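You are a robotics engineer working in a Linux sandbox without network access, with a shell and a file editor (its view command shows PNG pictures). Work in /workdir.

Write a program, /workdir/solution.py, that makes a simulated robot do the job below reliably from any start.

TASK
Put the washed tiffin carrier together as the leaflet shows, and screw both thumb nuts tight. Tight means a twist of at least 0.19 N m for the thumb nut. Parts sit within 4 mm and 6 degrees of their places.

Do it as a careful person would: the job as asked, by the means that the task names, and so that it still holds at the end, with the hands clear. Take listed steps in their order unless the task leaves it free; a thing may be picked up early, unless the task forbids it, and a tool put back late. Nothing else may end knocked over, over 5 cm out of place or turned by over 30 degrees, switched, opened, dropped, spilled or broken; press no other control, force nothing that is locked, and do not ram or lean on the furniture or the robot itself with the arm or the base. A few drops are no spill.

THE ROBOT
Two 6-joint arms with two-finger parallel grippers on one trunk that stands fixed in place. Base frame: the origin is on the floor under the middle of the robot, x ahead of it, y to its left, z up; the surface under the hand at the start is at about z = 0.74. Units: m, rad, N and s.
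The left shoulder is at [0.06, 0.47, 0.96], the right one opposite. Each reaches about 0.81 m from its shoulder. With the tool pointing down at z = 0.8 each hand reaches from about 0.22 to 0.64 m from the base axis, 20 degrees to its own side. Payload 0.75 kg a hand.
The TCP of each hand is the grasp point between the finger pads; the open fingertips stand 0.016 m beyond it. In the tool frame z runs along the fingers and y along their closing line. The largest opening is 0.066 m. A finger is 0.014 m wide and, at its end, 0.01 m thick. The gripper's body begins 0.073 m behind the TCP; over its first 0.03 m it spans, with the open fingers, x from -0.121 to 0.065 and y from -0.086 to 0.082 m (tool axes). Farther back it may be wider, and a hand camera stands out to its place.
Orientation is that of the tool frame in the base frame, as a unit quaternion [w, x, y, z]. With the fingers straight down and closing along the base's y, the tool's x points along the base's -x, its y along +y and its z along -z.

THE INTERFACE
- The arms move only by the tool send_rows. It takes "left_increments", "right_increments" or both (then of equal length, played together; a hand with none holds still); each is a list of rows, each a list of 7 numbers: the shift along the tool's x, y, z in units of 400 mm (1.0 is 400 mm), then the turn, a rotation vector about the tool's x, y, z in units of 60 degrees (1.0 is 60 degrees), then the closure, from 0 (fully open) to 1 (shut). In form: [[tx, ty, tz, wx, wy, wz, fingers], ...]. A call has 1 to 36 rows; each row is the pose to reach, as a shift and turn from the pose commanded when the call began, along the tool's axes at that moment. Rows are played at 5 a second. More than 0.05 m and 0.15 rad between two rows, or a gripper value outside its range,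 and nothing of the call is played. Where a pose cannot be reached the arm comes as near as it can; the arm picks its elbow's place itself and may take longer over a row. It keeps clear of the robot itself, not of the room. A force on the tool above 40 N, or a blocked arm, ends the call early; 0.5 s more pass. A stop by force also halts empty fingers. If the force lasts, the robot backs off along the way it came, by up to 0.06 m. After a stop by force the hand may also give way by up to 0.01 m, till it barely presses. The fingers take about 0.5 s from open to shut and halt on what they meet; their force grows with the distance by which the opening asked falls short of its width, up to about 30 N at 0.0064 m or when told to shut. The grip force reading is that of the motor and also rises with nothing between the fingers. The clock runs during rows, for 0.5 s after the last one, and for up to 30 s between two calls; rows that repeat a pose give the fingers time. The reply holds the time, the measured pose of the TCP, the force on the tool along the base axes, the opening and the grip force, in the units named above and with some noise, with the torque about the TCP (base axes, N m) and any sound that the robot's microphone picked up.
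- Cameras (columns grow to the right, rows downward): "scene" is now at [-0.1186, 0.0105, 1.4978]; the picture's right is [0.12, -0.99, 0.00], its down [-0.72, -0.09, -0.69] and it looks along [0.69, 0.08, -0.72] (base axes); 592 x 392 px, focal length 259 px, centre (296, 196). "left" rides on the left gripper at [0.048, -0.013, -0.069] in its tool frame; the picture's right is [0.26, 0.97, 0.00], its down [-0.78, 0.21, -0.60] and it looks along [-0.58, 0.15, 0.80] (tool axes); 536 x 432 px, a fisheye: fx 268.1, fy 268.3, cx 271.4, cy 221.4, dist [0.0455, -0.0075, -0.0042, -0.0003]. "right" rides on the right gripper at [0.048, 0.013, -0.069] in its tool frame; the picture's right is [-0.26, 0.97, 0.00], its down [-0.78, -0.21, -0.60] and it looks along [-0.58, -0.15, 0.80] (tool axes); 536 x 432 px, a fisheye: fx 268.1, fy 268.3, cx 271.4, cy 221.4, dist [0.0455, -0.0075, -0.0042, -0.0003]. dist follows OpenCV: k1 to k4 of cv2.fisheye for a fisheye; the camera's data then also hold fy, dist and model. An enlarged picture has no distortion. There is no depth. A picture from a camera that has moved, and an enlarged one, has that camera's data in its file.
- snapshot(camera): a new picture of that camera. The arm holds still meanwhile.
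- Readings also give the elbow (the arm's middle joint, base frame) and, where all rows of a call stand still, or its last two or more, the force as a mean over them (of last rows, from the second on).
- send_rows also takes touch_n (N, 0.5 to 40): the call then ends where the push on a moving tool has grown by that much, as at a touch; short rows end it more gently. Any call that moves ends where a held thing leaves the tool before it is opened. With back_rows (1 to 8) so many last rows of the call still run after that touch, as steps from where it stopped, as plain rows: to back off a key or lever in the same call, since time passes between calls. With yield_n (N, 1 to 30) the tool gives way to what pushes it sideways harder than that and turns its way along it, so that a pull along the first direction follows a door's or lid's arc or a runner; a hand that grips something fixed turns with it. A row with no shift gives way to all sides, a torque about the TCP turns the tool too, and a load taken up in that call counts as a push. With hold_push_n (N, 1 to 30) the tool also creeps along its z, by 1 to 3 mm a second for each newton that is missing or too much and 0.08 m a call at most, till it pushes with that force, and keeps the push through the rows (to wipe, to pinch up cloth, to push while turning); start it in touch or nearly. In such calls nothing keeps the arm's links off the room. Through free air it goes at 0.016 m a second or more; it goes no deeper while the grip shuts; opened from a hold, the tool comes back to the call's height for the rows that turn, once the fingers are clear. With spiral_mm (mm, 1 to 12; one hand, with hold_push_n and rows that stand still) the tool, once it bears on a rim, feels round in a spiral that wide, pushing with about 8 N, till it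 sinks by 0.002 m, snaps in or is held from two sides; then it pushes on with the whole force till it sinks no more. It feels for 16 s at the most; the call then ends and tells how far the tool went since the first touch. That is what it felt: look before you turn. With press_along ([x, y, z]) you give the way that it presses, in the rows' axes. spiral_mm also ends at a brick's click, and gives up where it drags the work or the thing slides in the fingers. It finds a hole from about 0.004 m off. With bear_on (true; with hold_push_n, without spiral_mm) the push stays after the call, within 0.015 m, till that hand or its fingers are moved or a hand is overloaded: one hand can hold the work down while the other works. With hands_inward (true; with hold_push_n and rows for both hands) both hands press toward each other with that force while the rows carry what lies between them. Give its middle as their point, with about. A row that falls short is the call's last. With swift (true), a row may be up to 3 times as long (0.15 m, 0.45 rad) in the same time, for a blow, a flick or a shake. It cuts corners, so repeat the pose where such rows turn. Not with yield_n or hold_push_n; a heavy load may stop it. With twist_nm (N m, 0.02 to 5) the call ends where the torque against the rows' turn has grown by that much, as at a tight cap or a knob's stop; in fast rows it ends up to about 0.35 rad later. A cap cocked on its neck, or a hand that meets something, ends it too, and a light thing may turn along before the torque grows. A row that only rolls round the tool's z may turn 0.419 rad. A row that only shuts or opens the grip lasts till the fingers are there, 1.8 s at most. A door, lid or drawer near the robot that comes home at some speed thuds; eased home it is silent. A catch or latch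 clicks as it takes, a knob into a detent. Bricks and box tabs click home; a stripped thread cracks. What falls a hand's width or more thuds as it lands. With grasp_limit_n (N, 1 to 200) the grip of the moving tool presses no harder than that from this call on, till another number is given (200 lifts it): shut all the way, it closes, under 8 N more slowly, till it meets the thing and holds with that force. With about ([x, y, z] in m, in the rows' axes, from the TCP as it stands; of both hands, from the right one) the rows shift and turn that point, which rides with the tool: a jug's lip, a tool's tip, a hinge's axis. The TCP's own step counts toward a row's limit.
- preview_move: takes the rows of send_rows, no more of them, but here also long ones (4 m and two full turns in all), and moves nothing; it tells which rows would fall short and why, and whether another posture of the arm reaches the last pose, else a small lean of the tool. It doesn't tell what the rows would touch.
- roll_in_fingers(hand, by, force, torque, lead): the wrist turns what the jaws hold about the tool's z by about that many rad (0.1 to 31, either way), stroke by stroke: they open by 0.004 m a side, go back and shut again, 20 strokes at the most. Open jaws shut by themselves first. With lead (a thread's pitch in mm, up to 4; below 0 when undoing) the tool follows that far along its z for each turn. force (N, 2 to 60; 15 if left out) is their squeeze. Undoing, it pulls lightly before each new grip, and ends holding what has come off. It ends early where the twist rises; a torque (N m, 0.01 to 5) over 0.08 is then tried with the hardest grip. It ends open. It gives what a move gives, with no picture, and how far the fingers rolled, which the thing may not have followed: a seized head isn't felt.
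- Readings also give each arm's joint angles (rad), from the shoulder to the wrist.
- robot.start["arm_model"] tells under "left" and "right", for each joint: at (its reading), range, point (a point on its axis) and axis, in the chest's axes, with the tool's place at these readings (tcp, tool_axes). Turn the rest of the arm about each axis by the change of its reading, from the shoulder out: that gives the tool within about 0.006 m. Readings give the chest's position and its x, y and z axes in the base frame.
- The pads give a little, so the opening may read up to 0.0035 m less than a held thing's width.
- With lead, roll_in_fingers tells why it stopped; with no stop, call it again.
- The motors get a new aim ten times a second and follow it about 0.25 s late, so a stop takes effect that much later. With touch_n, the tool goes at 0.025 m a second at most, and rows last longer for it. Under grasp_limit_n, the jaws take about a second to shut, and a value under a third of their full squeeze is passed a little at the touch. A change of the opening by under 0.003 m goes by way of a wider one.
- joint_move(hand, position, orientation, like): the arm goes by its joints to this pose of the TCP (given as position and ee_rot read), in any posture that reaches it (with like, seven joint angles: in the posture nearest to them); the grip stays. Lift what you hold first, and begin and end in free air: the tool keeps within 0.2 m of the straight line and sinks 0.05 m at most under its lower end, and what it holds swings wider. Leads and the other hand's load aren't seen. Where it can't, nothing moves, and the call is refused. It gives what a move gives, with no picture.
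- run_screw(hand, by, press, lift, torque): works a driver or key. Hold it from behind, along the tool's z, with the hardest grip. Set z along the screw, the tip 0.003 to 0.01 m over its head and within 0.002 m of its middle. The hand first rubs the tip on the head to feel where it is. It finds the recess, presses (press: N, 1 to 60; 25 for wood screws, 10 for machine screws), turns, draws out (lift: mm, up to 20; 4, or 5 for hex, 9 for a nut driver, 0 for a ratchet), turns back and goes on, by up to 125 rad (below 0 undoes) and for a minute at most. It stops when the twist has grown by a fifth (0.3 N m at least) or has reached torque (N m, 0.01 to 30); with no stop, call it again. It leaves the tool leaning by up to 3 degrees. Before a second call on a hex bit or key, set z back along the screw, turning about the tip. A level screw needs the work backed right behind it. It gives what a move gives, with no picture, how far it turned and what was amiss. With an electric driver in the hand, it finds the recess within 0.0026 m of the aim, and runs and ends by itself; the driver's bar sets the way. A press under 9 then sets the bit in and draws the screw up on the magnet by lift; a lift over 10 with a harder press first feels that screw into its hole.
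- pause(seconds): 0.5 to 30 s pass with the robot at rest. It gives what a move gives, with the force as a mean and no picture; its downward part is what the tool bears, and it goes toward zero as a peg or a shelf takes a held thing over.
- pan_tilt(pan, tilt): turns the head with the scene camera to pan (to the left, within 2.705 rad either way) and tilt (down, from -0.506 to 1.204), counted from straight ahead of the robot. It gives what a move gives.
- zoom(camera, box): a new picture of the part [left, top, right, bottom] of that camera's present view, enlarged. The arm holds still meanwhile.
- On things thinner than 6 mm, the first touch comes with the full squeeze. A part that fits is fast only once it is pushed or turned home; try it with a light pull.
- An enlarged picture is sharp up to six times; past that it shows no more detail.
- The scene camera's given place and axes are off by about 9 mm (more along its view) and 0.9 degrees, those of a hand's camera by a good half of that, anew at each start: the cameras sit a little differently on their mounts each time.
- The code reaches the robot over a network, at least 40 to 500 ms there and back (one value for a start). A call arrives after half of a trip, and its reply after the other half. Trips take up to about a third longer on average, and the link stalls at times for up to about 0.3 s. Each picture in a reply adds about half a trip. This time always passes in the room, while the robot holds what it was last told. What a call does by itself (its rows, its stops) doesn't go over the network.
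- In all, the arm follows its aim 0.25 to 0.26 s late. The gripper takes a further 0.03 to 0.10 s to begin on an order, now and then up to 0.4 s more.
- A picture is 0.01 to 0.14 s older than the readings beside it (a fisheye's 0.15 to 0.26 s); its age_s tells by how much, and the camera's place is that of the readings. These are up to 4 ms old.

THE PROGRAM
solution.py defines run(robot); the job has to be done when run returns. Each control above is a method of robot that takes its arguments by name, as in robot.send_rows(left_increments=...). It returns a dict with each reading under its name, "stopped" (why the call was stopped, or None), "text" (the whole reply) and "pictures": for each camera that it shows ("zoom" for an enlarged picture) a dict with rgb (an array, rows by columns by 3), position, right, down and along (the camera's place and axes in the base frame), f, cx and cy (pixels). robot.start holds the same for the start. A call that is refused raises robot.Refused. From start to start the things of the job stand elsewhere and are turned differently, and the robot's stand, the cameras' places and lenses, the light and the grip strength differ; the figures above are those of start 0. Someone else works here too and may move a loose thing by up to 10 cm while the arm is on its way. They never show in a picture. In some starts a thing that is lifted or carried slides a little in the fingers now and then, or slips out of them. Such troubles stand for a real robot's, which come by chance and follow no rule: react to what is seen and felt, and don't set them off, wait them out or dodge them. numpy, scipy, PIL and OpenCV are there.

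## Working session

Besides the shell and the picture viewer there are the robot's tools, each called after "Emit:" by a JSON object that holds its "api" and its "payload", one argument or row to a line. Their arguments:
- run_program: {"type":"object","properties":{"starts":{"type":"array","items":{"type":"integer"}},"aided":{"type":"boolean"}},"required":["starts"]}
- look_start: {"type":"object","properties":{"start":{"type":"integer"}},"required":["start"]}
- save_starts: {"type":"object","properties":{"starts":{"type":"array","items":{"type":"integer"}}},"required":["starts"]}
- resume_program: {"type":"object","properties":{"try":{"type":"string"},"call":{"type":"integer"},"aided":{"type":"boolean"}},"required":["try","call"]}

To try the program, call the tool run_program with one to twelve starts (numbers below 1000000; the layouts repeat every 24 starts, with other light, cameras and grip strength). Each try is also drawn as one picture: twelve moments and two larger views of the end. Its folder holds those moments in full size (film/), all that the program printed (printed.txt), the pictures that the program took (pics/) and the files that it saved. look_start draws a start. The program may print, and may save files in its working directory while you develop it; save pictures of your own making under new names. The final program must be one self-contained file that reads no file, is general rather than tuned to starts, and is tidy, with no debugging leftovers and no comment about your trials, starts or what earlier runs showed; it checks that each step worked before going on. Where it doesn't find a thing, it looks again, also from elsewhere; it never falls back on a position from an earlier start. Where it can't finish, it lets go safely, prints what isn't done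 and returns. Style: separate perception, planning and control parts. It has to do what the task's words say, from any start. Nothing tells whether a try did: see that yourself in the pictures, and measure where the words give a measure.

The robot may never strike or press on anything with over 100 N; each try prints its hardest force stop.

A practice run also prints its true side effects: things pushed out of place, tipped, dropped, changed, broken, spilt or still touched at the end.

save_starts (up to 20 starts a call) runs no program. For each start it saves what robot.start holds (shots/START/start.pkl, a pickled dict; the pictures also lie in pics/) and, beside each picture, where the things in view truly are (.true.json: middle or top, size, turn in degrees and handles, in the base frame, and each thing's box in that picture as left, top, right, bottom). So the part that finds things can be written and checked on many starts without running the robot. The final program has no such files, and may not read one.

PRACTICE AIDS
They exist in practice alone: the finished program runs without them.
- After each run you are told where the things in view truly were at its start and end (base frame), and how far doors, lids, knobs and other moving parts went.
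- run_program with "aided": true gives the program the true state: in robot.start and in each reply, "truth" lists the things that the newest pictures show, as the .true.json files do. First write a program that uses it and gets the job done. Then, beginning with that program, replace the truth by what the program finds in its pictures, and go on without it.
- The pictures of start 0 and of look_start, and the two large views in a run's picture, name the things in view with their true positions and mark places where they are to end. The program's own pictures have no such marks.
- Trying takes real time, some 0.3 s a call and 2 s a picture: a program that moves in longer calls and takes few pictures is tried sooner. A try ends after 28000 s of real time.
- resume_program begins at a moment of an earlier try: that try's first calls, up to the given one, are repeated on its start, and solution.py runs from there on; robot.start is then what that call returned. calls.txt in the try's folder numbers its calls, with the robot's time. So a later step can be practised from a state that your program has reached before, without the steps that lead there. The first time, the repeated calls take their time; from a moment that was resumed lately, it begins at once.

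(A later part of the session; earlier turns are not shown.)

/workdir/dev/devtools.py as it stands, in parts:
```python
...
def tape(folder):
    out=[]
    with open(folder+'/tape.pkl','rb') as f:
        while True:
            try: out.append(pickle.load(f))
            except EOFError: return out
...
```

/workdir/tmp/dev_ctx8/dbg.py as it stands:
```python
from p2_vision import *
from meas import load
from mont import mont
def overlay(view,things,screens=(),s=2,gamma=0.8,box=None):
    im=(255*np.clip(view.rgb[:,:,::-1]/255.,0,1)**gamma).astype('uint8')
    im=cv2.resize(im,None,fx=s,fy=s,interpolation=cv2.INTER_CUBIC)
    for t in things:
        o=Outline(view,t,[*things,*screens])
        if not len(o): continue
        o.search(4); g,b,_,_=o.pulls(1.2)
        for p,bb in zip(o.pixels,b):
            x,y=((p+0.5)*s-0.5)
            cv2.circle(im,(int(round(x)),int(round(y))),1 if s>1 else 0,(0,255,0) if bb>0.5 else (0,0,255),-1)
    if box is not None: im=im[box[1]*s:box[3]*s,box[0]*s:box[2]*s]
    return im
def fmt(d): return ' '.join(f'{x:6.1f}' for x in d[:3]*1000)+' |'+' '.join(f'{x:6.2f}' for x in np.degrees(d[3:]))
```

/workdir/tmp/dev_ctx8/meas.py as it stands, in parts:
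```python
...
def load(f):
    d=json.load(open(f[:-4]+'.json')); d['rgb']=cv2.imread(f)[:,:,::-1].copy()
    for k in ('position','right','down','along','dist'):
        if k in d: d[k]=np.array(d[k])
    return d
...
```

```bash
cd /workdir/runs; python - <<'E'
import pickle,numpy as np
f=open('035_start80/tape.pkl','rb'); T=[]
while True:
    try: T.append(pickle.load(f))
    except EOFError: break
print(len(T), type(T[0]))
for i in range(345,358):
    n,a,r=T[i]
    print(i,n,[(t['centre']) for t in (r.get('truth') or []) if t['name']=='thumb nut'], r.get('left_position'))
E
sed -n 1,60p /workdir/dev/devtools.py | cut -c1-220
```

```text
649 <class 'tuple'>
345 zoom [[0.428, 0.397, 0.748], [0.371, -0.08, 0.928]] None
346 send_rows [[0.428, 0.397, 0.748], [0.371, -0.08, 0.928]] [0.2219, 0.0701, 1.0412]
347 send_rows [[0.428, 0.397, 0.748], [0.371, -0.08, 0.928]] [0.2215, 0.0696, 1.0412]
348 send_rows [[0.428, 0.397, 0.748], [0.371, -0.08, 0.928]] [0.4319, 0.3759, 0.8234]
349 snapshot [[0.428, 0.397, 0.748], [0.371, -0.08, 0.928]] None
350 snapshot [[0.428, 0.397, 0.748], [0.371, -0.08, 0.928]] None
351 zoom [[0.428, 0.397, 0.748], [0.371, -0.08, 0.928]] None
352 send_rows [[0.473, 0.46, 0.748], [0.371, -0.08, 0.928]] [0.4297, 0.39, 0.7601]
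353 send_rows [[0.473, 0.46, 0.748], [0.371, -0.08, 0.928]] [0.4312, 0.3893, 0.7602]
354 send_rows [[0.473, 0.46, 0.748], [0.371, -0.08, 0.928]] [0.4309, 0.3891, 0.7602]
355 send_rows [[0.473, 0.46, 0.748], [0.371, -0.08, 0.928]] [0.4313, 0.3721, 0.8234]
356 send_rows [[0.473, 0.46, 0.748], [0.371, -0.08, 0.928]] [0.3479, 0.6281, 1.0267]
357 zoom [[0.473, 0.46, 0.748], [0.371, -0.08, 0.928]] None
import os,cv2,numpy as np,time,pickle
from dbg import overlay,fmt
N=[0]; LINK=[None]; SHOW=[True]
def log(*a):
    L=LINK[0]; t=L.readings.get('time_s',0) if L else 0
    with open('log.txt','a') as f: print('%6.1f #%d'%(t,getattr(L,'calls',0)),*a,file=f)
def show(view,things,screens,tag):
    if not SHOW[0]: return
    N[0]+=1; os.makedirs('ov',exist_ok=True)
    cv2.imwrite(f'ov/{N[0]:03d}_{tag}.jpg',overlay(view,things,screens,s=2 if view.size[0]<700 else 1),[1,88]); log('   picture',N[0])
def truth(name,zmin=0,near=None):
    L=LINK[0]
    for t in L.readings.get('truth',[]) or []:
        if name in t['name'] and t['centre'][2]>zmin and (near is None or np.linalg.norm(near[:3,3]-t['centre'])<(0.12 if name=='frame' else 0.055)): log('   truth',t['name'],t['centre'],t.get('yaw'),t.get('tilt'),t.get(
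TROUBLES=[0,7]
def troubled():
    TROUBLES[0]+=1
    if TROUBLES[0]>=TROUBLES[1]: raise End('too many troubles')
def state(job):
    S=job.scene
    return dict(parts=[{k:v for k,v in vars(p).items() if k not in('kind','shape')} for p in S.parts],order=[S.parts.index(t) for t in S.tins],board=S.board.pose,trunk=S.trunk.pose,leaflet=S.leaflet.pose,whole=job.eyes.w
        arms=[{k:(S.parts.index(v) if k=='held' and v else v) for k,v in vars(a).items() if k!='link'} for a in job.arms],calls=job.link.calls,readings={k:v for k,v in job.link.readings.items() if k in('arm_model','chest
JOB=[None]
def dump(tag,**info):
    """Appends the state before a perception step to states.pkl."""
    job=JOB[0]
    if job is None or not SHOW[0]: return
    st=state(job); st['whole']=job.eyes.whole.camera.pose; st['readings']=None; S=job.scene
    ix=lambda v:[ix(x) for x in v] if isinstance(v,(list,tuple)) else S.parts.index(v) if any(v is p for p in S.parts) else job.arms.index(v) if any(v is a for a in job.arms) else v
    with open('states.pkl','ab') as f: pickle.dump((tag,job.link.calls,{k:ix(v) for k,v in info.items()},st),f)
def states(folder):
    with open(folder+'/states.pkl','rb') as f:
        while True:
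            try: yield pickle.load(f)
            except EOFError: return
def checkpoint(job):
    job.eyes.whole._maps={}
def restore(job,st):
    S=job.scene; S.trunk.pose=st.get('trunk',S.trunk.pose); S.board.pose=st['board']; S.leaflet.pose=st['leaflet']; job.eyes.whole=st['whole']; job.eyes.whole.name='scene'; job.link.calls=st['calls']
    for p,d in zip(S.parts,st['parts']): vars(p).update(d)
    S.tins=[S.parts[i] for i in st['order']]; S.nuts=[S.parts[i] for i in st['nuts']]
    for a,d in zip(job.arms,st['arms']):
        vars(a).update(d)
        if d['held'] is not None: a.held=S.parts[d['held']]
class Recorder:
    """Wraps the robot and writes every reply to tape.pkl."""
    def __init__(s,robot):
        s.robot=robot; s.Refused=robot.Refused; s.start=robot.start; s.f=open('tape.pkl','wb'); s.put('start',{},robot.start)
    def put(s,name,args,r):
        r=dict(r); r['pictures']={k:dict(p,rgb=cv2.imencode('.png',np.asarray(p['rgb']))[1]) for k,p in (r.get('pictures') or {}).items()}
        pickle.dump((name,args,r),s.f); s.f.flush()
    def __getattr__(s,name):
        def call(**a):
            r=getattr(s.robot,name)(**a); s.put(name,a,r); return r
        return call
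def tape(folder):
    out=[]
    with open(folder+'/tape.pkl','rb') as f:
        while True:
```

View /workdir/runs/035_start80/ov/291_survey.jpg

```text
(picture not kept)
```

```bash
cd /workdir/runs; sed -n '375,620p' 035_start95/log.txt | grep -v -E "picture|obs (left|right)|checkpoint" | cut -c1-200
```

```text
 854.2 #337 ===== handle
 875.7 #342 at grasp    0.0   -1.7    0.2 |  0.03  -0.10  -0.01
 877.0 #343 gripped 0.0021 33.1   -0.0   -2.9    1.0 | -0.25  -0.18   0.01
 879.6 #346 in hand 0.0021   -2.2    0.3   -0.7 | -0.64   0.12   0.04
 879.6 #346    truth carrying handle [0.388, 0.0, 0.799] 1.0 92 [0.784, 0.813]
 897.8 #352 look   -2.5    0.5   24.8 | -0.38  -0.55   0.96 miss 3.1 mouth 16 [0.74 0.82]
 906.0 #357 look    0.6   -0.5   17.8 | -0.31  -0.73   0.03 miss 0.9 mouth 16 [0.74 0.83]
 914.0 #358 peck   -2.3    0.4   15.0 | -0.50   0.73   0.29
 914.0 #362 look   -1.1    0.3   14.7 | -0.66   1.56   0.10 miss 1.2 mouth 16 [0.72 0.82]
 922.5 #367 look   -0.8   -2.6   20.1 |  0.39  -0.97  -0.07 miss 2.8 mouth 16 [0.75 0.82]
 930.4 #372 look   -0.3   -0.4   19.7 | -0.07  -0.54   0.02 miss 0.5 mouth 16 [0.74 0.81]
 937.7 #373 peck   -2.0   -0.9   17.1 | -1.08   0.44   0.29
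 937.7 #377 look   -1.4   -0.6   16.5 | -0.97   0.23  -0.24 miss 1.7 mouth 16 [0.72 0.82]
 946.0 #382 look   -1.1   -1.6   20.1 |  0.28  -0.19   0.17 miss 2.1 mouth 16 [0.74 0.82]
 953.3 #383 peck   -1.6   -0.7   16.3 | -1.13   0.47   0.08
 953.3 #387 look   -1.7   -0.8   15.9 | -0.37   0.40  -1.06 miss 2.7 mouth 16 [0.74 0.83]
 961.6 #392 look   -0.5   -0.1   20.5 | -1.24  -0.40  -0.25 miss 0.6 mouth 16 [0.73 0.81]
 968.7 #393 peck   -2.0    0.7   14.1 | -0.80   0.89   0.18
 968.7 #397 look   -1.4   -1.0   14.0 |  0.42   2.08   0.25 miss 1.9 mouth 16 [0.74 0.82]
 976.7 #402 look   -0.9   -1.5   19.2 | -0.62  -1.60   0.31 miss 2.1 mouth 16 [0.73 0.82]
 983.6 #403 peck   -1.6   -0.0   14.8 | -0.92   0.61   0.25
 983.6 #407 look   -1.4   -0.1   15.0 | -0.15   1.43  -0.36 miss 1.6 mouth 16 [0.75 0.83]
 991.0 #412 look   -1.5    1.5   18.8 |  0.46  -1.02  -0.54 miss 2.6 mouth 16 [0.74 0.82]
 998.9 #417 look   -1.4    0.2   19.9 | -0.36  -0.15   0.18 miss 1.5 mouth 16 [0.74 0.83]
1006.5 #418 peck   -1.8    1.1   16.1 | -1.14   0.49   0.11
1006.5 #422 look   -1.6    0.9   16.0 | -0.93   0.23   0.04 miss 1.8 mouth 16 [0.74 0.83]
1006.5 #422 TROUBLE the handle did not go on to the rods
1021.1 #427 stack at [ 0.263 -0.11   0.751] 0.00
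1021.1 #428 stack at [ 0.327 -0.159  0.751] 0.64
1041.6 #437 put down 0.80   -0.7   -2.1   -0.8 | -1.67   1.35  -0.15
1041.6 #437    truth carrying handle [0.332, 0.115, 0.762] -30.0 93 [0.747, 0.776]
1048.3 #441 stack at [ 0.336 -0.156  0.75 ] 0.25
1048.3 #442 stack at [ 0.259 -0.111  0.751] 0.80
1048.3 #445 ===== handle
1069.0 #449 at grasp   -1.0   -1.2   -1.8 |  0.16  -0.02  -0.12
1070.4 #450 gripped 0.0023 33.4   -0.8   -1.3   -1.7 |  0.14   0.02  -0.07
1072.9 #453 in hand 0.0023    0.7    0.2   -4.7 | -0.10  -0.41  -0.88
1072.9 #453    truth carrying handle [0.33, 0.117, 0.799] -28.0 92 [0.784, 0.814]
1090.5 #459 look   -4.2    2.1   32.1 |  0.19  -0.14  -1.66 miss 6.0 mouth 16 [0.76 0.82]
1098.3 #464 look   -0.8    0.4   23.1 |  0.06  -0.40   0.31 miss 1.1 mouth 16 [0.76 0.84]
1106.2 #465 peck   -1.5   -0.1    2.3 | -0.01  -0.28   0.27
1106.2 #469 look   -1.6    1.1    0.9 | -0.92  -0.21   0.49 miss 2.4 mouth 16 [0.75 0.83]
1118.9 #476 look   -1.5   -0.9    0.3 | -0.32  -0.08   0.40 miss 2.1 mouth 16 [0.8  0.81]
1118.9 #476    truth carrying handle [0.26, -0.109, 0.951] -84.0 0 [0.915, 0.987]
1118.9 #476    truth carrier frame [0.259, -0.108, 0.841] -84.0 0 [0.75, 0.931]
1118.9 #476 ===== nut
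1140.0 #482 nut 0.63 [0.409 0.292 0.74 ] [0. 0. 1.]
1140.0 #482    truth thumb nut [0.408, 0.295, 0.748] 136.0 0 [0.74, 0.757]
1145.4 #483 at grasp   -1.1   -0.3   -0.5 |  0.22   0.13   0.19
1146.9 #484 gripped 0.0243 32.5   -0.9   -0.8   -0.5 |  0.14   0.03   0.34
1149.4 #487 in hand 0.0243   -0.4    0.3   -0.7 | -0.86  -2.38   0.02
1149.4 #487    truth thumb nut [0.408, 0.294, 0.787] 136.0 0 [0.779, 0.796]
1166.0 #493 look    0.1    2.4   17.0 | -0.17  -0.88   0.14 miss 2.4 mouth 6 [0.67 0.81]
1173.4 #498 look    0.4    0.4   10.8 | -0.78   2.39   0.09 miss 0.6 mouth 6 [0.7  0.82]
1181.2 #499 peck    0.0    2.3    6.6 |  0.77   0.12  -0.08
1196.1 #501 spiral [-0.0047, 0.0066, -0.0067]
1196.1 #505 look    6.7   -3.3   -0.9 |  0.06   1.53   0.49 miss 7.5 mouth 6 [0.69 0.49]
1196.1 #505 TROUBLE the nut or the frame is not where it should be
```

```bash
cd /workdir/runs; grep -E "truth carrier frame|TROUBLE|=====|put down" 035_start95/log.txt | cut -c1-150; cat 035_start95/printed.txt | head -30; cat /workdir/dev/mock.py; sed -n '60,200p' /workdir/dev/devtools.py | cut -c1-260
```

```text
 103.8 #48 ===== aside nut
 164.1 #66 put down 0.84   -1.4   -0.1    0.4 | -0.00   0.07  -0.01
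 205.9 #85 put down 0.84    0.4    2.3   -0.4 |  0.32   0.56  -0.05
 205.9 #85 ===== aside handle
 273.2 #102 put down 0.80   -0.7    1.1   -1.2 |  0.51  -0.38   0.61
 318.2 #109 TROUBLE the left arm was stopped: stopped in row 9 (left hand): the held thing left the tool; the commanded pose is now the measured one
 357.5 #126 ===== aside nut
 407.7 #144 put down 0.84    0.1   -1.9   -0.3 | -0.14   0.26  -0.05
 428.8 #152    truth carrier frame [0.365, -0.176, 0.878] 0.0 1 [0.787, 0.97]
 452.4 #161 put down 0.78   -2.1   -3.1    0.9 | -0.37  -0.66   1.11
 452.4 #161    truth carrier frame [0.261, -0.105, 0.841] -89.0 0 [0.75, 0.931]
 452.4 #161 ===== tin
 487.9 #173 TROUBLE the right arm was stopped: stopped in row 19 (right hand): the held thing left the tool; the commanded pose is now the measured on
 493.4 #186 ===== tin
 557.3 #202 put down 0.74   -0.7   -1.1    0.9 | -0.32  -0.14  -0.10
 640.1 #236    truth carrier frame [0.261, -0.105, 0.841] -87.0 0 [0.75, 0.931]
 640.1 #236 ===== tin
 712.4 #268    truth carrier frame [0.261, -0.105, 0.841] -87.0 0 [0.75, 0.931]
 712.4 #268 ===== tin
 787.1 #305    truth carrier frame [0.26, -0.105, 0.841] -87.0 0 [0.75, 0.931]
 787.1 #305 ===== lid
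 854.2 #337    truth carrier frame [0.26, -0.105, 0.841] -87.0 0 [0.75, 0.931]
 854.2 #337 ===== handle
1006.5 #422 TROUBLE the handle did not go on to the rods
1041.6 #437 put down 0.80   -0.7   -2.1   -0.8 | -1.67   1.35  -0.15
1048.3 #445 ===== handle
1118.9 #476    truth carrier frame [0.259, -0.108, 0.841] -84.0 0 [0.75, 0.931]
1118.9 #476 ===== nut
1196.1 #505 TROUBLE the nut or the frame is not where it should be
Trouble: the left arm was stopped: stopped in row 9 (left hand): the held thing left the tool; the commanded pose is now the measured one
Trouble: the right arm was stopped: stopped in row 19 (right hand): the held thing left the tool; the commanded pose is now the measured one
Trouble: the handle did not go on to the rods
Trouble: the nut or the frame is not where it should be
Traceback (most recent call last):
  File "/workdir/dev/p9_job.py", line 470, in work
    job.assemble()
    ~~~~~~~~~~~~^^
  File "solution.py", line 26, in assemble
    self.bring(part,lambda:seat_poses(scene,part),seats=True)
    ~~~~~~~~~~^^^^^^^^^^^^^^^^^^^^^^^^^^^^^^^^^^^^^^^^^^^^^^^
  File "/workdir/dev/p9_job.py", line 263, in bring
    self.put_on(transfer) if transfer.seats else self.put_down(transfer)
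    ~~~~~~~~~~~^^^^^^^^^^
  File "/workdir/dev/p9_job.py", line 350, in put_on
    if look()[1] < mouth - 4 * MM:
       ~~~~^^
  File "/workdir/dev/p9_job.py", line 335, in look
    raise Trouble(f"the {part.name} or the frame is not where it should be")
p5_arm.Trouble: the nut or the frame is not where it should be

During handling of the above exception, another exception occurred:

Traceback (most recent call last):
  File "solution.py", line 58, in run
    job=X(Rec(robot)); DEV.TROUBLES[1]=4; work(job); DIR[0]=0
"""A kinematic stand-in for the robot from a saved state on, with a simple nut model; no pictures."""
import pickle,numpy as np,devtools as D
from p9_job import *
class Mock:
    class Refused(Exception): pass
    def __init__(s,folder,call,seat=(6.1,6.1),count=(5.4,5.4),slope=3.0):
        R=D.Replay('/workdir/runs/'+folder,first=call); s.start=R.start; s.r=dict(R.start); s.cmd={}; s.clos={'left':0,'right':0}; s.n=0; s.t=0
        s.seat=dict(zip(('left','right'),seat)); s.count=dict(zip(('left','right'),count)); s.slope=slope; s.truth=[dict(t) for t in s.r['truth']]; s.job=None
    def set(s,h,T,tw=0):
        x,y,z,w=Rotation.from_matrix(T[:3,:3]).as_quat(); s.r[h+'_position']=list(T[:3,3]); s.r[h+'_ee_rot']=[w,x,y,z]; s.r[h+'_wrist_torque']=list(-T[:3,2]*tw)
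    def reply(s):
        s.n+=1; s.t+=0.8; fr=[t for t in s.truth if t['name']=='carrier frame'][0]
        for t in s.truth:
            if t['name']=='thumb nut': t['yaw']=-360*s.count['left' if t['centre'][1]>fr['centre'][1] else 'right']
        return dict(s.r,stopped=None,text='a\nb',truth=s.truth,time_s=s.t,pictures={})
    def actual(s,h,T):
        a=s.job.arms[h=='right']; q=a.linkage.joints(T); return a.linkage.tool(q-a.SAG*a.linkage.weight(q,0))
    def joint_move(s,hand,position,orientation,like):
        w,x,y,z=orientation; s.cmd[hand]=pose(position,Rotation.from_quat([x,y,z,w]).as_matrix()); s.set(hand,s.actual(hand,s.cmd[hand])); return s.reply()
    def roll_in_fingers(s,**k): return s.reply()
    def pause(s,**k): return s.reply()
    def send_rows(s,**k):
        h='left' if 'left_increments' in k else 'right'; rows=np.array(k[h+'_increments']); assert len(rows)<=36 and (rows[:,6]>=0).all() and (rows[:,6]<=1).all()
        c0=s.cmd.get(h); c0=s.job.arms[h=='right'].command if c0 is None else c0
        C=c0@pose(rows[:,:3]*0.4,rot(rows[:,3:6]*60*DEG)); prev=c0; tw=0
        for T,cl in zip(C,rows[:,6]):
            d=inverse(prev)@T; rv=rotvec(d); assert norm(d[:3,3])<0.05 and (norm(rv)<0.15 or (norm(rv[:2])<1e-3 and norm(rv)<0.419)),(rv,d[:3,3]); prev=T
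            if abs(rv[2])>1e-3: tw=0.08*np.sign(rv[2])
            if cl>0.63 and s.clos[h]>0.63 and abs(rv[2])>1e-3:
                most=0.4 if cl>0.9 else 0.12; new=min(s.count[h]+0.96*rv[2]/2/np.pi,max(s.count[h],s.seat[h]+most/s.slope))
                tw+=np.sign(rv[2])*min(most,0.02+s.slope*max(0,new-s.seat[h])); s.count[h]=new
            s.clos[h]=cl
        s.t+=0.2*len(rows); s.cmd[h]=C[-1]; s.set(h,s.actual(h,C[-1]),tw); s.r[h+'_gripper_width']=max((1-rows[-1,6])*0.066,0.025); return s.reply()
def make(JobClass,Rec,folder,call,**k):
    M=Mock(folder,call,**k); job=JobClass(Rec(M)); M.job=job; D.restore(job,pickle.load(open(f'/workdir/runs/{folder}/state{call}.pkl','rb'))); job.ready=True
    job.eyes.observe=lambda arms,parts=(),**k:[1.0]*len(parts); job.check_scene=lambda:None; job.survey=lambda:None; D.SHOW[0]=False
    return job,M
        while True:
            try: out.append(pickle.load(f))
            except EOFError: return out
def unpack(r): return dict(r,pictures={k:dict(p,rgb=cv2.imdecode(p['rgb'],1)) for k,p in r['pictures'].items()})
class End(BaseException): pass
class Replay:
    class Refused(Exception): pass
    def __init__(s,folder,first=0,last=10**9):
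        s.T=tape(folder); s.start=dict(unpack(s.T[0][2])); s.i=first; s.last=min(last,len(s.T)-1)
        for n,a,r in s.T[1:first+1]: s.start.update({k:v for k,v in r.items() if k!='pictures'})
    def __getattr__(s,name):
        def call(**a):
            s.i+=1
            if s.i>s.last: raise End('end of tape')
            n,_,r=s.T[s.i]
            if n!=name: raise End(f'tape has {n} at {s.i}, asked {name}')
            return unpack(r)
        return call
def resume(Job,robot,folder,call,first=None):
    st=pickle.load(open(f'/workdir/runs/{folder}/state{call}.pkl','rb')); R=Recorder(robot)
    now=dict(robot.start); R.start=dict(now,**{k:v for k,v in Replay('/workdir/runs/'+(first or folder)).start.items()})
    job=Job(R); job.link.readings.update(now); restore(job,st); return job
PROBE=[True]
def probe(G):
    """Undoes each nut in small steps and logs the twist."""
    job=JOB[0]
    if not PROBE[0] or job.left_undone() or not job.link.robot.start.get('truth'): return
    log('===== probe')
    for nut,other in (job.scene.nuts,job.scene.nuts[::-1]):
        arm,steadier=job.planner.arm_for(nut),job.planner.arm_for(other)
        job.travel(arm,G['backed_off'](job.planner.nut_tool(nut),G['OVER_NUT'])); job.reach_nut(steadier,other,G['STEADY_LEAN']); steadier.grip(0,grasp_limit_n=8); job.reach_nut(arm,nut)
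        S=G['Strokes'](arm); L=G['LOOSE']
        f=np.mean([S.play([(s,0,L) for s in ss]) for ss in ((0.5,1,0.5,0.5),(0,0),(-0.5,-0.5))])
        for k in range(3):
            S.play([(s,0,L) for s in (-0.35,0.35,1,1)]+[(1,0,0)]*2); out=[]
            for s in (0.7,0.4,0,-0.5,-1):
                t=S.play([(s,0,0)]*2)-f
                y=[u['yaw'] for u in job.link.readings['truth'] if 'nut' in u['name'] and np.linalg.norm(arm.pose[:3,3]-u['centre'])<0.05]
                out.append('%.2f@%s'%(t,y and int(y[0])))
            log('undo',arm.name,k,'f %.2f'%f,' '.join(out)); S.play([(-1,0,L)]*2)
        S.let_go(0); job.release(arm); job.release(steadier)
```

```bash
cd /workdir/dev; cat cyc.py; for s in 25 31 37 48 54 76 77 81 82 90; do echo == $s; python cyc.py 035_start$s 2>&1 | cut -c1-170 | head -24; done | head -230
```

```text
import sys,re,numpy as np, devtools as D, cv2
w=lambda a:(a+180)%360-180
ims=[]
for s in sys.argv[2:]:
    run='/workdir/runs/%s_start%s'%(sys.argv[1],s); T=D.tape(run); im=np.full((135,1500,3),255,np.uint8); ph=0; ang={}
    Y=lambda v:int(120-v*250)
    for line in open(run+'/log.txt'):
        m=re.search(r'X phase (\d)',line)
        if m: ph=int(m[1])
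        m=re.search(r'#(\d+) X ([LR]) (on |off) f\S+ (\S+) (.*)',line)
        if not m or ph>4: continue
        pts=[tuple(map(float,p.split('@'))) for p in m[5].split()]; side=m[2]; x0=0 if side=='L' else 750; X=lambda t:int((t-5.45)*460)+20+x0
        if side not in ang:
            tr=T[int(m[1])][2]['truth']; fr=[t for t in tr if t['name']=='carrier frame'][0]; nuts=[t for t in tr if t['name']=='thumb nut']; n=nuts[int((nuts[0]['centre'][1]>nuts[1]['centre'][1])!=(side=='L'))]
            out=np.degrees(np.arctan2(*(np.array(n['centre'])-fr['centre'])[1::-1])); a=w(n['yaw']-out); ang[side]=a
            for k in range(-16,16):
                t=pts[-1][1]+(a-90*k)/360
                if 5.45<t<7: cv2.line(im,(X(t),0),(X(t),120),(200,230,200) if k%4 else (0,200,0)); cv2.putText(im,'%d'%w(90*k),(X(t)+1,10),0,.3,(0,130,0))
            for t in np.arange(5.6,7.01,.2): cv2.putText(im,'%.1f'%t,(X(t)-10,133),0,.35,(0,0,0)); cv2.line(im,(X(t),115),(X(t),123),(0,0,0))
            for v in np.arange(0,.5,.1): cv2.line(im,(x0+20,Y(v)),(x0+740,Y(v)),(230,)*3)
            cv2.putText(im,'%s %s first in phase %d'%(s,side,ph),(x0+25,25),0,.4,(0,0,0))
        c={1:(0,0,255),2:(255,0,0),3:(0,160,255),4:(200,0,200)}[ph]; p=np.array([(X(t),Y(v)) for v,t in pts])
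        if m[3]=='on ': cv2.polylines(im,[p],0,c,1,cv2.LINE_AA)
        for q in p: cv2.circle(im,tuple(map(int,q)),2,c,-1 if m[3]=='on ' else 1)
    ims.append(im)
cv2.imwrite('/workdir/tmp/cyc.png',np.vstack(ims))
== 25
Traceback (most recent call last):
  File "/workdir/dev/cyc.py", line 26, in <module>
    cv2.imwrite('/workdir/tmp/cyc.png',np.vstack(ims))
                                       ~~~~~~~~~^^^^^
ValueError: need at least one array to concatenate
== 31
Traceback (most recent call last):
  File "/workdir/dev/cyc.py", line 26, in <module>
    cv2.imwrite('/workdir/tmp/cyc.png',np.vstack(ims))
                                       ~~~~~~~~~^^^^^
ValueError: need at least one array to concatenate
== 37
Traceback (most recent call last):
  File "/workdir/dev/cyc.py", line 26, in <module>
    cv2.imwrite('/workdir/tmp/cyc.png',np.vstack(ims))
                                       ~~~~~~~~~^^^^^
ValueError: need at least one array to concatenate
== 48
Traceback (most recent call last):
  File "/workdir/dev/cyc.py", line 26, in <module>
    cv2.imwrite('/workdir/tmp/cyc.png',np.vstack(ims))
                                       ~~~~~~~~~^^^^^
ValueError: need at least one array to concatenate
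== 54
Traceback (most recent call last):
  File "/workdir/dev/cyc.py", line 26, in <module>
    cv2.imwrite('/workdir/tmp/cyc.png',np.vstack(ims))
                                       ~~~~~~~~~^^^^^
ValueError: need at least one array to concatenate
== 76
Traceback (most recent call last):
  File "/workdir/dev/cyc.py", line 26, in <module>
    cv2.imwrite('/workdir/tmp/cyc.png',np.vstack(ims))
                                       ~~~~~~~~~^^^^^
ValueError: need at least one array to concatenate
== 77
Traceback (most recent call last):
  File "/workdir/dev/cyc.py", line 26, in <module>
    cv2.imwrite('/workdir/tmp/cyc.png',np.vstack(ims))
                                       ~~~~~~~~~^^^^^
ValueError: need at least one array to concatenate
== 81
Traceback (most recent call last):
  File "/workdir/dev/cyc.py", line 26, in <module>
    cv2.imwrite('/workdir/tmp/cyc.png',np.vstack(ims))
                                       ~~~~~~~~~^^^^^
ValueError: need at least one array to concatenate
== 82
Traceback (most recent call last):
  File "/workdir/dev/cyc.py", line 26, in <module>
    cv2.imwrite('/workdir/tmp/cyc.png',np.vstack(ims))
                                       ~~~~~~~~~^^^^^
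ValueError: need at least one array to concatenate
== 90
Traceback (most recent call last):
  File "/workdir/dev/cyc.py", line 26, in <module>
    cv2.imwrite('/workdir/tmp/cyc.png',np.vstack(ims))
                                       ~~~~~~~~~^^^^^
ValueError: need at least one array to concatenate
```

```bash
cd /workdir/dev; python cyc.py 035 25 31 37 48 54 76 77 81 82 90 && echo ok
```

```text
ok
```

View /workdir/tmp/cyc.png

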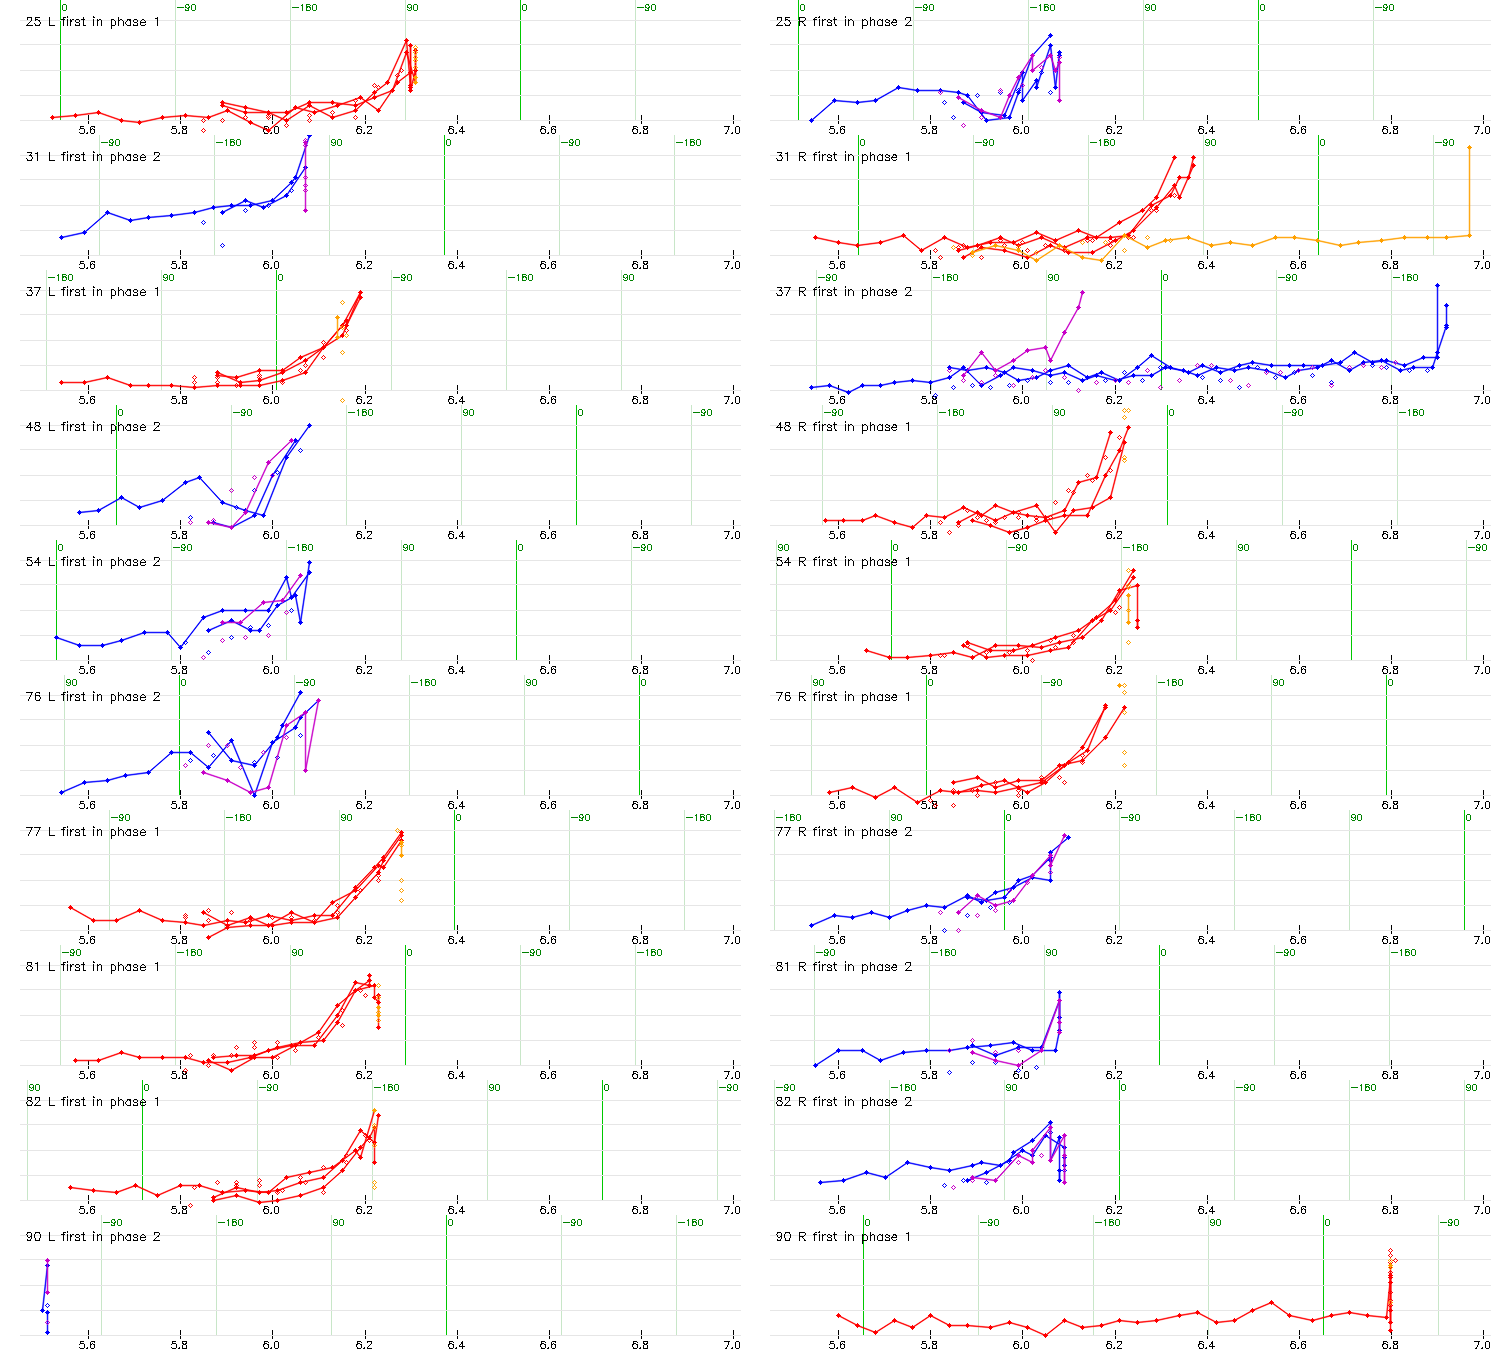

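```bash
cd /workdir/runs; for s in 37 81 31; do echo == $s; grep -E " X " 035_start$s/log.txt | python -c "
import sys,re
for l in sys.stdin:
    p=l.split()
    if 'rif' in l: continue
    if len(p)>22: p=p[:12]+['...']+p[-7:]
    print(' '.join(p[1:])[:230])
"; done; cat /workdir/dev/hts.py | head -30
```

```text
== 37
#444 X phase 1 {'left': 5.5, 'right': 5.52}
#480 X L on f0.07 5.50 0.03@5.54 0.03@5.59 0.05@5.64 0.02@5.69 0.02@5.73 0.02@5.78 0.01@5.83 0.02@5.88 0.02@5.93 0.02@5.97 0.04@6.02 0.07@6.07 0.17@6.11 0.26@6.15 0.39@6.19
#491 X L off f-0.07 6.19 0.26@6.16 0.13@6.11 0.08@6.06 0.03@6.02 0.06@5.97 0.02@5.92 0.05@5.88 0.05@5.83
#503 X L on f0.03 5.83 0.06@5.88 0.05@5.92 0.08@5.97 0.08@6.02 0.13@6.06 0.17@6.11 0.28@6.16 0.26@6.16 0.39@6.19
#517 X L off f-0.07 6.19 0.24@6.16 0.19@6.11 0.10@6.07 0.04@6.02 0.05@5.97 0.03@5.93 0.03@5.88 0.03@5.83
#529 X L on f0.06 5.83 0.07@5.88 0.03@5.93 0.04@5.97 0.07@6.02 0.12@6.07 0.17@6.11 0.22@6.15 0.26@6.16 0.37@6.19
#533 X phase 2 {'left': 6.19, 'right': 5.51}
#595 X R on f0.06 5.51 0.01@5.54 0.02@5.58 -0.01@5.62 0.02@5.65 0.02@5.69 ... 0.12@6.78 0.08@6.82 0.09@6.85 0.09@6.89 0.26@6.92 0.25@6.92 0.34@6.92
#625 X R off f-0.06 6.92 0.08@6.88 0.08@6.84 0.09@6.79 0.10@6.76 0.09@6.71 ... 0.03@6.06 0.04@6.01 0.02@5.97 0.01@5.93 0.02@5.89 0.01@5.85 -0.02@5.81
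#663 X R on f0.04 5.81 0.09@5.84 0.08@5.88 0.09@5.92 0.07@5.96 0.04@5.99 ... 0.11@6.76 0.12@6.79 0.10@6.83 0.13@6.87 0.13@6.90 0.15@6.90 0.42@6.90
#667 X phase 3 {'left': 6.18, 'right': 6.86}
#691 X L off f-0.07 6.17 0.22@6.16 0.35@6.15 -0.04@6.15 0.15@6.15 0.25@6.15
#699 X L on f0.05 6.15 0.21@6.14 0.29@6.14
#703 X phase 4 {'left': 6.14, 'right': 6.86}
#751 X R off f-0.05 6.85 0.11@6.81 0.09@6.78 0.10@6.74 0.09@6.71 0.02@6.67 ... 0.08@6.05 0.05@6.02 0.02@5.98 0.06@5.94 0.03@5.91 0.04@5.87 0.08@5.84
#767 X R on f0.05 5.84 0.06@5.87 0.15@5.91 0.08@5.94 0.12@5.98 0.16@6.01 0.17@6.05 0.12@6.06 0.23@6.09 0.33@6.12 0.39@6.13
#776 X phase 5 {'left': 6.14, 'right': 6.13}
#796 X L off f-0.04 6.14 0.18@6.14 0.38@6.12 0.22@6.07 0.17@6.02 0.12@5.97 0.08@5.93 0.10@5.88 0.09@5.84
#809 X TROUBLE the left arm was stopped: stopped in row ... commanded pose is now the measured one
== 81
#410 X phase 1 {'left': 5.52, 'right': 5.52}
#445 X L on f0.06 5.52 0.02@5.57 0.02@5.62 0.05@5.67 0.03@5.71 0.03@5.76 ... 0.06@5.99 0.08@6.04 0.08@6.09 0.20@6.14 0.33@6.18 0.32@6.21 0.36@6.21
#457 X L off f-0.04 6.21 0.28@6.20 0.16@6.15 0.10@6.11 0.09@6.06 0.09@6.01 0.07@5.96 0.07@5.92 0.04@5.87 0.04@5.82
#469 X L on f0.05 5.82 0.03@5.87 0.04@5.92 0.04@5.96 0.07@6.01 0.09@6.06 0.10@6.11 0.17@6.14 0.30@6.18 0.34@6.21
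#484 X L off f-0.05 6.21 0.30@6.19 0.22@6.15 0.11@6.10 0.06@6.05 0.03@6.01 0.09@5.96 0.04@5.91 0.00@5.86 -0.02@5.81
#500 X L on f0.07 5.81 0.02@5.86 -0.02@5.91 0.03@5.96 0.03@6.00 0.08@6.05 0.13@6.10 0.24@6.14 0.30@6.18 0.32@6.22 0.27@6.22 0.25@6.23 0.28@6.23 0.15@6.23
#504 X phase 2 {'left': 6.23, 'right': 5.51}
#538 X R on f0.04 5.51 -0.00@5.55 0.06@5.60 0.06@5.65 0.02@5.69 0.05@5.74 0.06@5.79 0.06@5.84 0.07@5.88 0.08@5.93 0.09@5.98 0.06@6.02 0.06@6.07 0.14@6.08 0.29@6.08 0.19@6.08
#546 X R off f-0.09 6.08 -0.01@6.03 -0.02@5.99 0.01@5.94 0.01@5.89 -0.03@5.84
#559 X R on f0.03 5.84 0.08@5.89 0.04@5.94 0.07@5.99 0.07@6.04 0.26@6.08 0.17@6.08 0.14@6.08
#563 X phase 3 {'left': 6.23, 'right': 6.08}
#587 X L off f-0.05 6.23 0.27@6.23 0.32@6.23 0.18@6.23 0.27@6.23 0.21@6.23
#594 X L on f0.05 6.22 0.20@6.23 0.23@6.23
#598 X phase 4 {'left': 6.23, 'right': 6.08}
#623 X R off f-0.04 6.08 0.06@6.04 0.06@5.99 0.05@5.94 0.10@5.89 0.06@5.84
#635 X R on f0.06 5.84 0.05@5.89 0.02@5.94 0.00@5.99 0.06@6.04 0.26@6.08 0.17@6.08 0.13@6.08
#649 X phase 5 {'left': 6.23, 'right': 6.08}
#666 X L off f-0.06 6.23 0.17@6.23 0.17@6.23 0.29@6.23 0.01@6.23 -0.00@6.23
#668 X TROUBLE the carrier or its nut is not where it was
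#690 X L on f0.07 6.23 0.18@6.23 0.09@6.23
== 31
#499 X phase 1 {'right': 5.5, 'left': 5.51}
#536 X R on f0.04 5.50 0.07@5.55 0.05@5.60 0.04@5.64 0.05@5.69 0.08@5.74 ... 0.06@6.07 0.10@6.12 0.07@6.16 0.13@6.21 0.18@6.26 0.23@6.29 0.39@6.33
#550 X R off f-0.08 6.33 0.18@6.29 0.07@6.24 0.04@6.19 0.06@6.15 0.01@6.10 0.04@6.05 0.02@6.01 0.04@5.96 -0.01@5.91 0.04@5.87 -0.01@5.82
#566 X R on f0.09 5.82 -0.01@5.87 0.03@5.91 0.02@5.96 -0.01@6.01 0.04@6.06 0.01@6.10 0.01@6.15 0.06@6.20 0.10@6.24 0.19@6.29 0.28@6.33 0.23@6.34 0.36@6.37
#584 X R off f-0.05 6.37 0.24@6.33 0.18@6.28 0.07@6.23 0.06@6.19 0.06@6.14 0.02@6.09 0.04@6.05 0.05@6.00 0.06@5.95 -0.01@5.91 0.03@5.86 0.02@5.81
#601 X R on f0.06 5.81 0.02@5.86 0.04@5.90 0.07@5.95 0.04@5.99 0.07@6.04 0.03@6.09 0.07@6.14 0.07@6.19 0.08@6.23 0.20@6.28 0.24@6.32 0.31@6.34 0.31@6.36 0.39@6.37
#605 X phase 2 {'right': 6.37, 'left': 5.5}
#639 X L on f0.07 5.50 0.07@5.54 0.09@5.59 0.17@5.64 0.14@5.69 0.15@5.73 0.16@5.78 0.17@5.83 0.19@5.87 0.20@5.91 0.20@5.95 0.22@6.00 0.29@6.04 0.31@6.05 0.48@6.08
#647 X L off f-0.05 6.08 0.26@6.04 0.20@5.99 0.18@5.94 0.04@5.89 0.13@5.85
#657 X L on f0.07 5.85 0.17@5.89 0.22@5.94 0.19@5.98 0.24@6.03 0.35@6.07
#661 X phase 3 {'right': 6.36, 'left': 6.07}
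#692 X R off f-0.07 6.36 0.06@6.32 0.07@6.27 0.02@6.22 0.05@6.18 0.05@6.13 0.04@6.08 0.01@6.03 0.03@5.99 0.04@5.94 -0.00@5.89 0.03@5.85
#722 X R on f0.09 5.85 0.01@5.89 0.04@5.94 0.02@5.99 -0.02@6.03 0.04@6.08 ... 0.05@6.73 0.06@6.78 0.07@6.83 0.07@6.88 0.07@6.92 0.08@6.97 0.43@6.97
#726 X phase 4 {'right': 6.97, 'left': 6.07}
#751 X L off f-0.07 6.07 0.31@6.07 0.46@6.07 0.26@6.07 0.28@6.07 0.44@6.07
#759 X L on f0.08 6.07 0.18@6.07 0.45@6.07
#768 X phase 5 {'right': 6.96, 'left': 6.07}
#786 X R off f-0.08 6.96 0.31@6.96 0.21@6.97 0.28@6.97 -0.01@6.96 0.05@6.96
#788 X TROUBLE the carrier or its nut is not where it was
#808 X R on f0.08 6.96 0.21@6.97 0.24@6.96
import sys,numpy as np, devtools as D
for run in sys.argv[1:]:
    T=D.tape('/workdir/runs/'+run); last=None; st={}; print('##',run); n_out=0
    for i,(n,a,r) in enumerate(T):
        tr=r.get('truth') or []
        fr=[t for t in tr if t['name']=='carrier frame']
        if not fr: continue
        fr=fr[0]
        for t in tr:
            if t['name']=='thumb nut' and 0.92<t['centre'][2]<0.9345 and np.hypot(*(np.array(t['centre'][:2])-fr['centre'][:2]))<0.08:
                side='L' if t['centre'][1]>fr['centre'][1] else 'R'; yaw=t['yaw']-fr['yaw']
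                s=st.setdefault(side,dict(yaw=yaw,total=0)); s['total']+=-((yaw-s['yaw']+330)%360-330); s['yaw']=yaw
        if len(st)<2 or n=='send_rows' or min(s['total'] for s in st.values())<1500: continue
        on=[t for t in tr if np.hypot(*(np.array(t['centre'][:2])-fr['centre'][:2]))<0.08 and 'board' not in t['name']]
        on.sort(key=lambda t:(t['name']=='thumb nut',t['centre'][2] if t['name']!='thumb nut' else -t['centre'][1]))
        s=' '.join('%s%d/%d/%d'%(t['name'].split()[-1][0],round(t['foot_top_z'][0]*1000)-750,round(t['centre'][2]*1000)-750,round(t['foot_top_z'][1]*1000)-750) for t in on)
        key=(s,round(st['L']['total']/36),round(st['R']['total']/36))
        if key!=last: print('#%d L%.2f R%.2f'%(i,st['L']['total']/360,st['R']['total']/360),s)
        last=key
```

```bash
cd /workdir/dev; cat ramp.py | cut -c1-250; ls ../runs | grep -E "^03[12]" | tr '\n' ' '
```

```text
import sys,numpy as np, devtools as D
from scipy.spatial.transform import Rotation
import cv2
runs=sys.argv[1:]; ims=[]
for run in runs:
    T=D.tape('/workdir/runs/'+run); st={}; P={'L':[],'R':[]}
    for i,(n,a,r) in enumerate(T):
        tr=r.get('truth') or []
        fr=[t for t in tr if t['name']=='carrier frame']
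        if not fr: continue
        fr=fr[0]
        for t in tr:
            if t['name']=='thumb nut' and 0.92<t['centre'][2]<0.9345 and np.hypot(*(np.array(t['centre'][:2])-fr['centre'][:2]))<0.08:
                side='L' if t['centre'][1]>fr['centre'][1] else 'R'; yaw=t['yaw']-fr['yaw']; h='left' if side=='L' else 'right'
                s=st.setdefault(side,dict(yaw=yaw,total=0))
                s['total']+=-((yaw-s['yaw']+330)%360-330); s['yaw']=yaw
                if n=='send_rows' and h+'_increments' in a and a[h+'_increments'][-1][6]>0.95 and abs(a[h+'_increments'][-1][5])>0.01:
                    w,x,y,z=r[h+'_ee_rot']; tw=-Rotation.from_quat([x,y,z,w]).as_matrix()[:,2]@r[h+'_wrist_torque']
                    P[side].append((s['total']/360,tw,i))
    im=np.full((170,1300,3),255,np.uint8); X=lambda t:int((t-4.7)*480)+20; Y=lambda v:int(160-v*260)
    for t in np.arange(4.8,7.4,.2): cv2.line(im,(X(t),0),(X(t),160),(225,)*3); cv2.putText(im,'%.1f'%t,(X(t)-10,169),0,.35,(0,0,0))
    for v in np.arange(0,.6,.1): cv2.line(im,(20,Y(v)),(1300,Y(v)),(225,)*3); cv2.putText(im,'%.1f'%v,(0,Y(v)+3),0,.33,(0,0,0))
    for j,(k,c) in enumerate((('L',(0,0,255)),('R',(255,0,0)))):
        p=[(X(a),Y(b)) for a,b,_ in P[k]]
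        for q in p: cv2.circle(im,q,2,c,-1)
        if p: cv2.polylines(im,[np.array(p)],0,c); cv2.putText(im,'%s %s from #%d'%(run,k,P[k][0][2]),(120,14+14*j),0,.4,c)
    ims.append(im)
cv2.imwrite('/workdir/tmp/ramp.png',np.vstack(ims))
031_start25 031_start31 031_start35 031_start37 031_start48 031_start50 031_start54 031_start63 032_start75 032_start76 032_start77 032_start80 032_start81 032_start82 032_start84 032_start86 032_start88 032_start89 032_start90 032_start95 
```

```bash
cd /workdir/dev; python ramp.py 032_start{75,76,77,80,81,82,84,86,88,89,90,95} && python -c "
import cv2; im=cv2.imread('/workdir/tmp/ramp.png')[:,380:]; h=im.shape[0]//2; import numpy as np; cv2.imwrite('/workdir/tmp/ramp.png',np.hstack([im[:h],im[h:]]))"; cd ../runs; for s in 75 76 77 80 81 82 84 86 88 89 90 95; do echo == $s; grep undo 032_start$s/log.txt | awk '$5==0' | cut -c8-140; done
```

```text
== 75
#956 undo left 0 f -0.08 -0.05@-118 -0.04@-110 -0.04@-100 -0.05@-87 -0.01@-74
#1006 undo right 0 f -0.07 -0.16@1 -0.16@8 -0.10@18 -0.10@31 -0.06@44
== 76
#736 undo right 0 f -0.07 -0.28@-70 -0.41@-70 -0.35@-70 -0.26@-69 -0.16@-69
#781 undo left 0 f -0.05 -0.30@-90 -0.42@-83 -0.38@-73 -0.31@-60 -0.23@-48
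== 77
#649 undo left 0 f -0.05 -0.18@-103 -0.48@-103 -0.37@-93 -0.25@-79 -0.23@-67
#695 undo right 0 f -0.06 -0.01@-160 -0.03@-154 -0.00@-146 -0.04@-135 -0.00@-125
== 80
== 81
#608 undo left 0 f -0.07 -0.30@-40 -0.32@-35 -0.28@-24 -0.18@-12 -0.15@1
#653 undo right 0 f -0.05 -0.14@-31 -0.15@-29 -0.10@-18 -0.10@-6 -0.07@7
== 82
#810 undo left 0 f -0.08 -0.07@-92 -0.08@-84 -0.01@-74 -0.03@-61 -0.07@-49
#857 undo right 0 f -0.07 -0.14@-153 -0.32@-152 -0.19@-152 -0.14@-152 -0.29@-152
== 84
#655 undo left 0 f -0.06 -0.45@-106 -0.38@-98 -0.28@-87 -0.23@-75 -0.16@-62
#702 undo right 0 f -0.04 -0.25@16 -0.19@23 -0.13@32 -0.11@44 -0.04@55
== 86
#798 undo left 0 f -0.09 -0.18@-145 -0.31@-144 -0.21@-144 -0.18@-144 -0.27@-143
#844 undo right 0 f -0.05 -0.20@147 -0.28@147 -0.38@151 -0.27@158 -0.18@165
== 88
#657 undo left 0 f -0.07 -0.43@12 -0.32@20 -0.32@30 -0.26@43 -0.19@56
#703 undo right 0 f -0.08 -0.21@-159 -0.18@-153 -0.05@-145 -0.05@-135 -0.05@-125
== 89
#783 undo right 0 f -0.04 -0.07@-17 -0.06@-11 -0.06@-1 -0.06@10 -0.05@21
#828 undo left 0 f -0.07 -0.17@29 -0.18@30 -0.19@39 -0.14@52 -0.09@65
== 90
#638 undo right 0 f -0.05 -0.16@41 -0.15@41 -0.13@41 -0.23@47 -0.21@58
#683 undo left 0 f -0.07 -0.16@110 -0.06@117 -0.09@127 -0.11@140 -0.02@153
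== 95
#749 undo right 0 f -0.06 -0.15@29 -0.18@29 -0.38@29 -0.31@29 -0.11@29
#796 undo left 0 f -0.06 -0.13@-71 -0.36@-70 -0.34@-60 -0.21@-47 -0.14@-34
```

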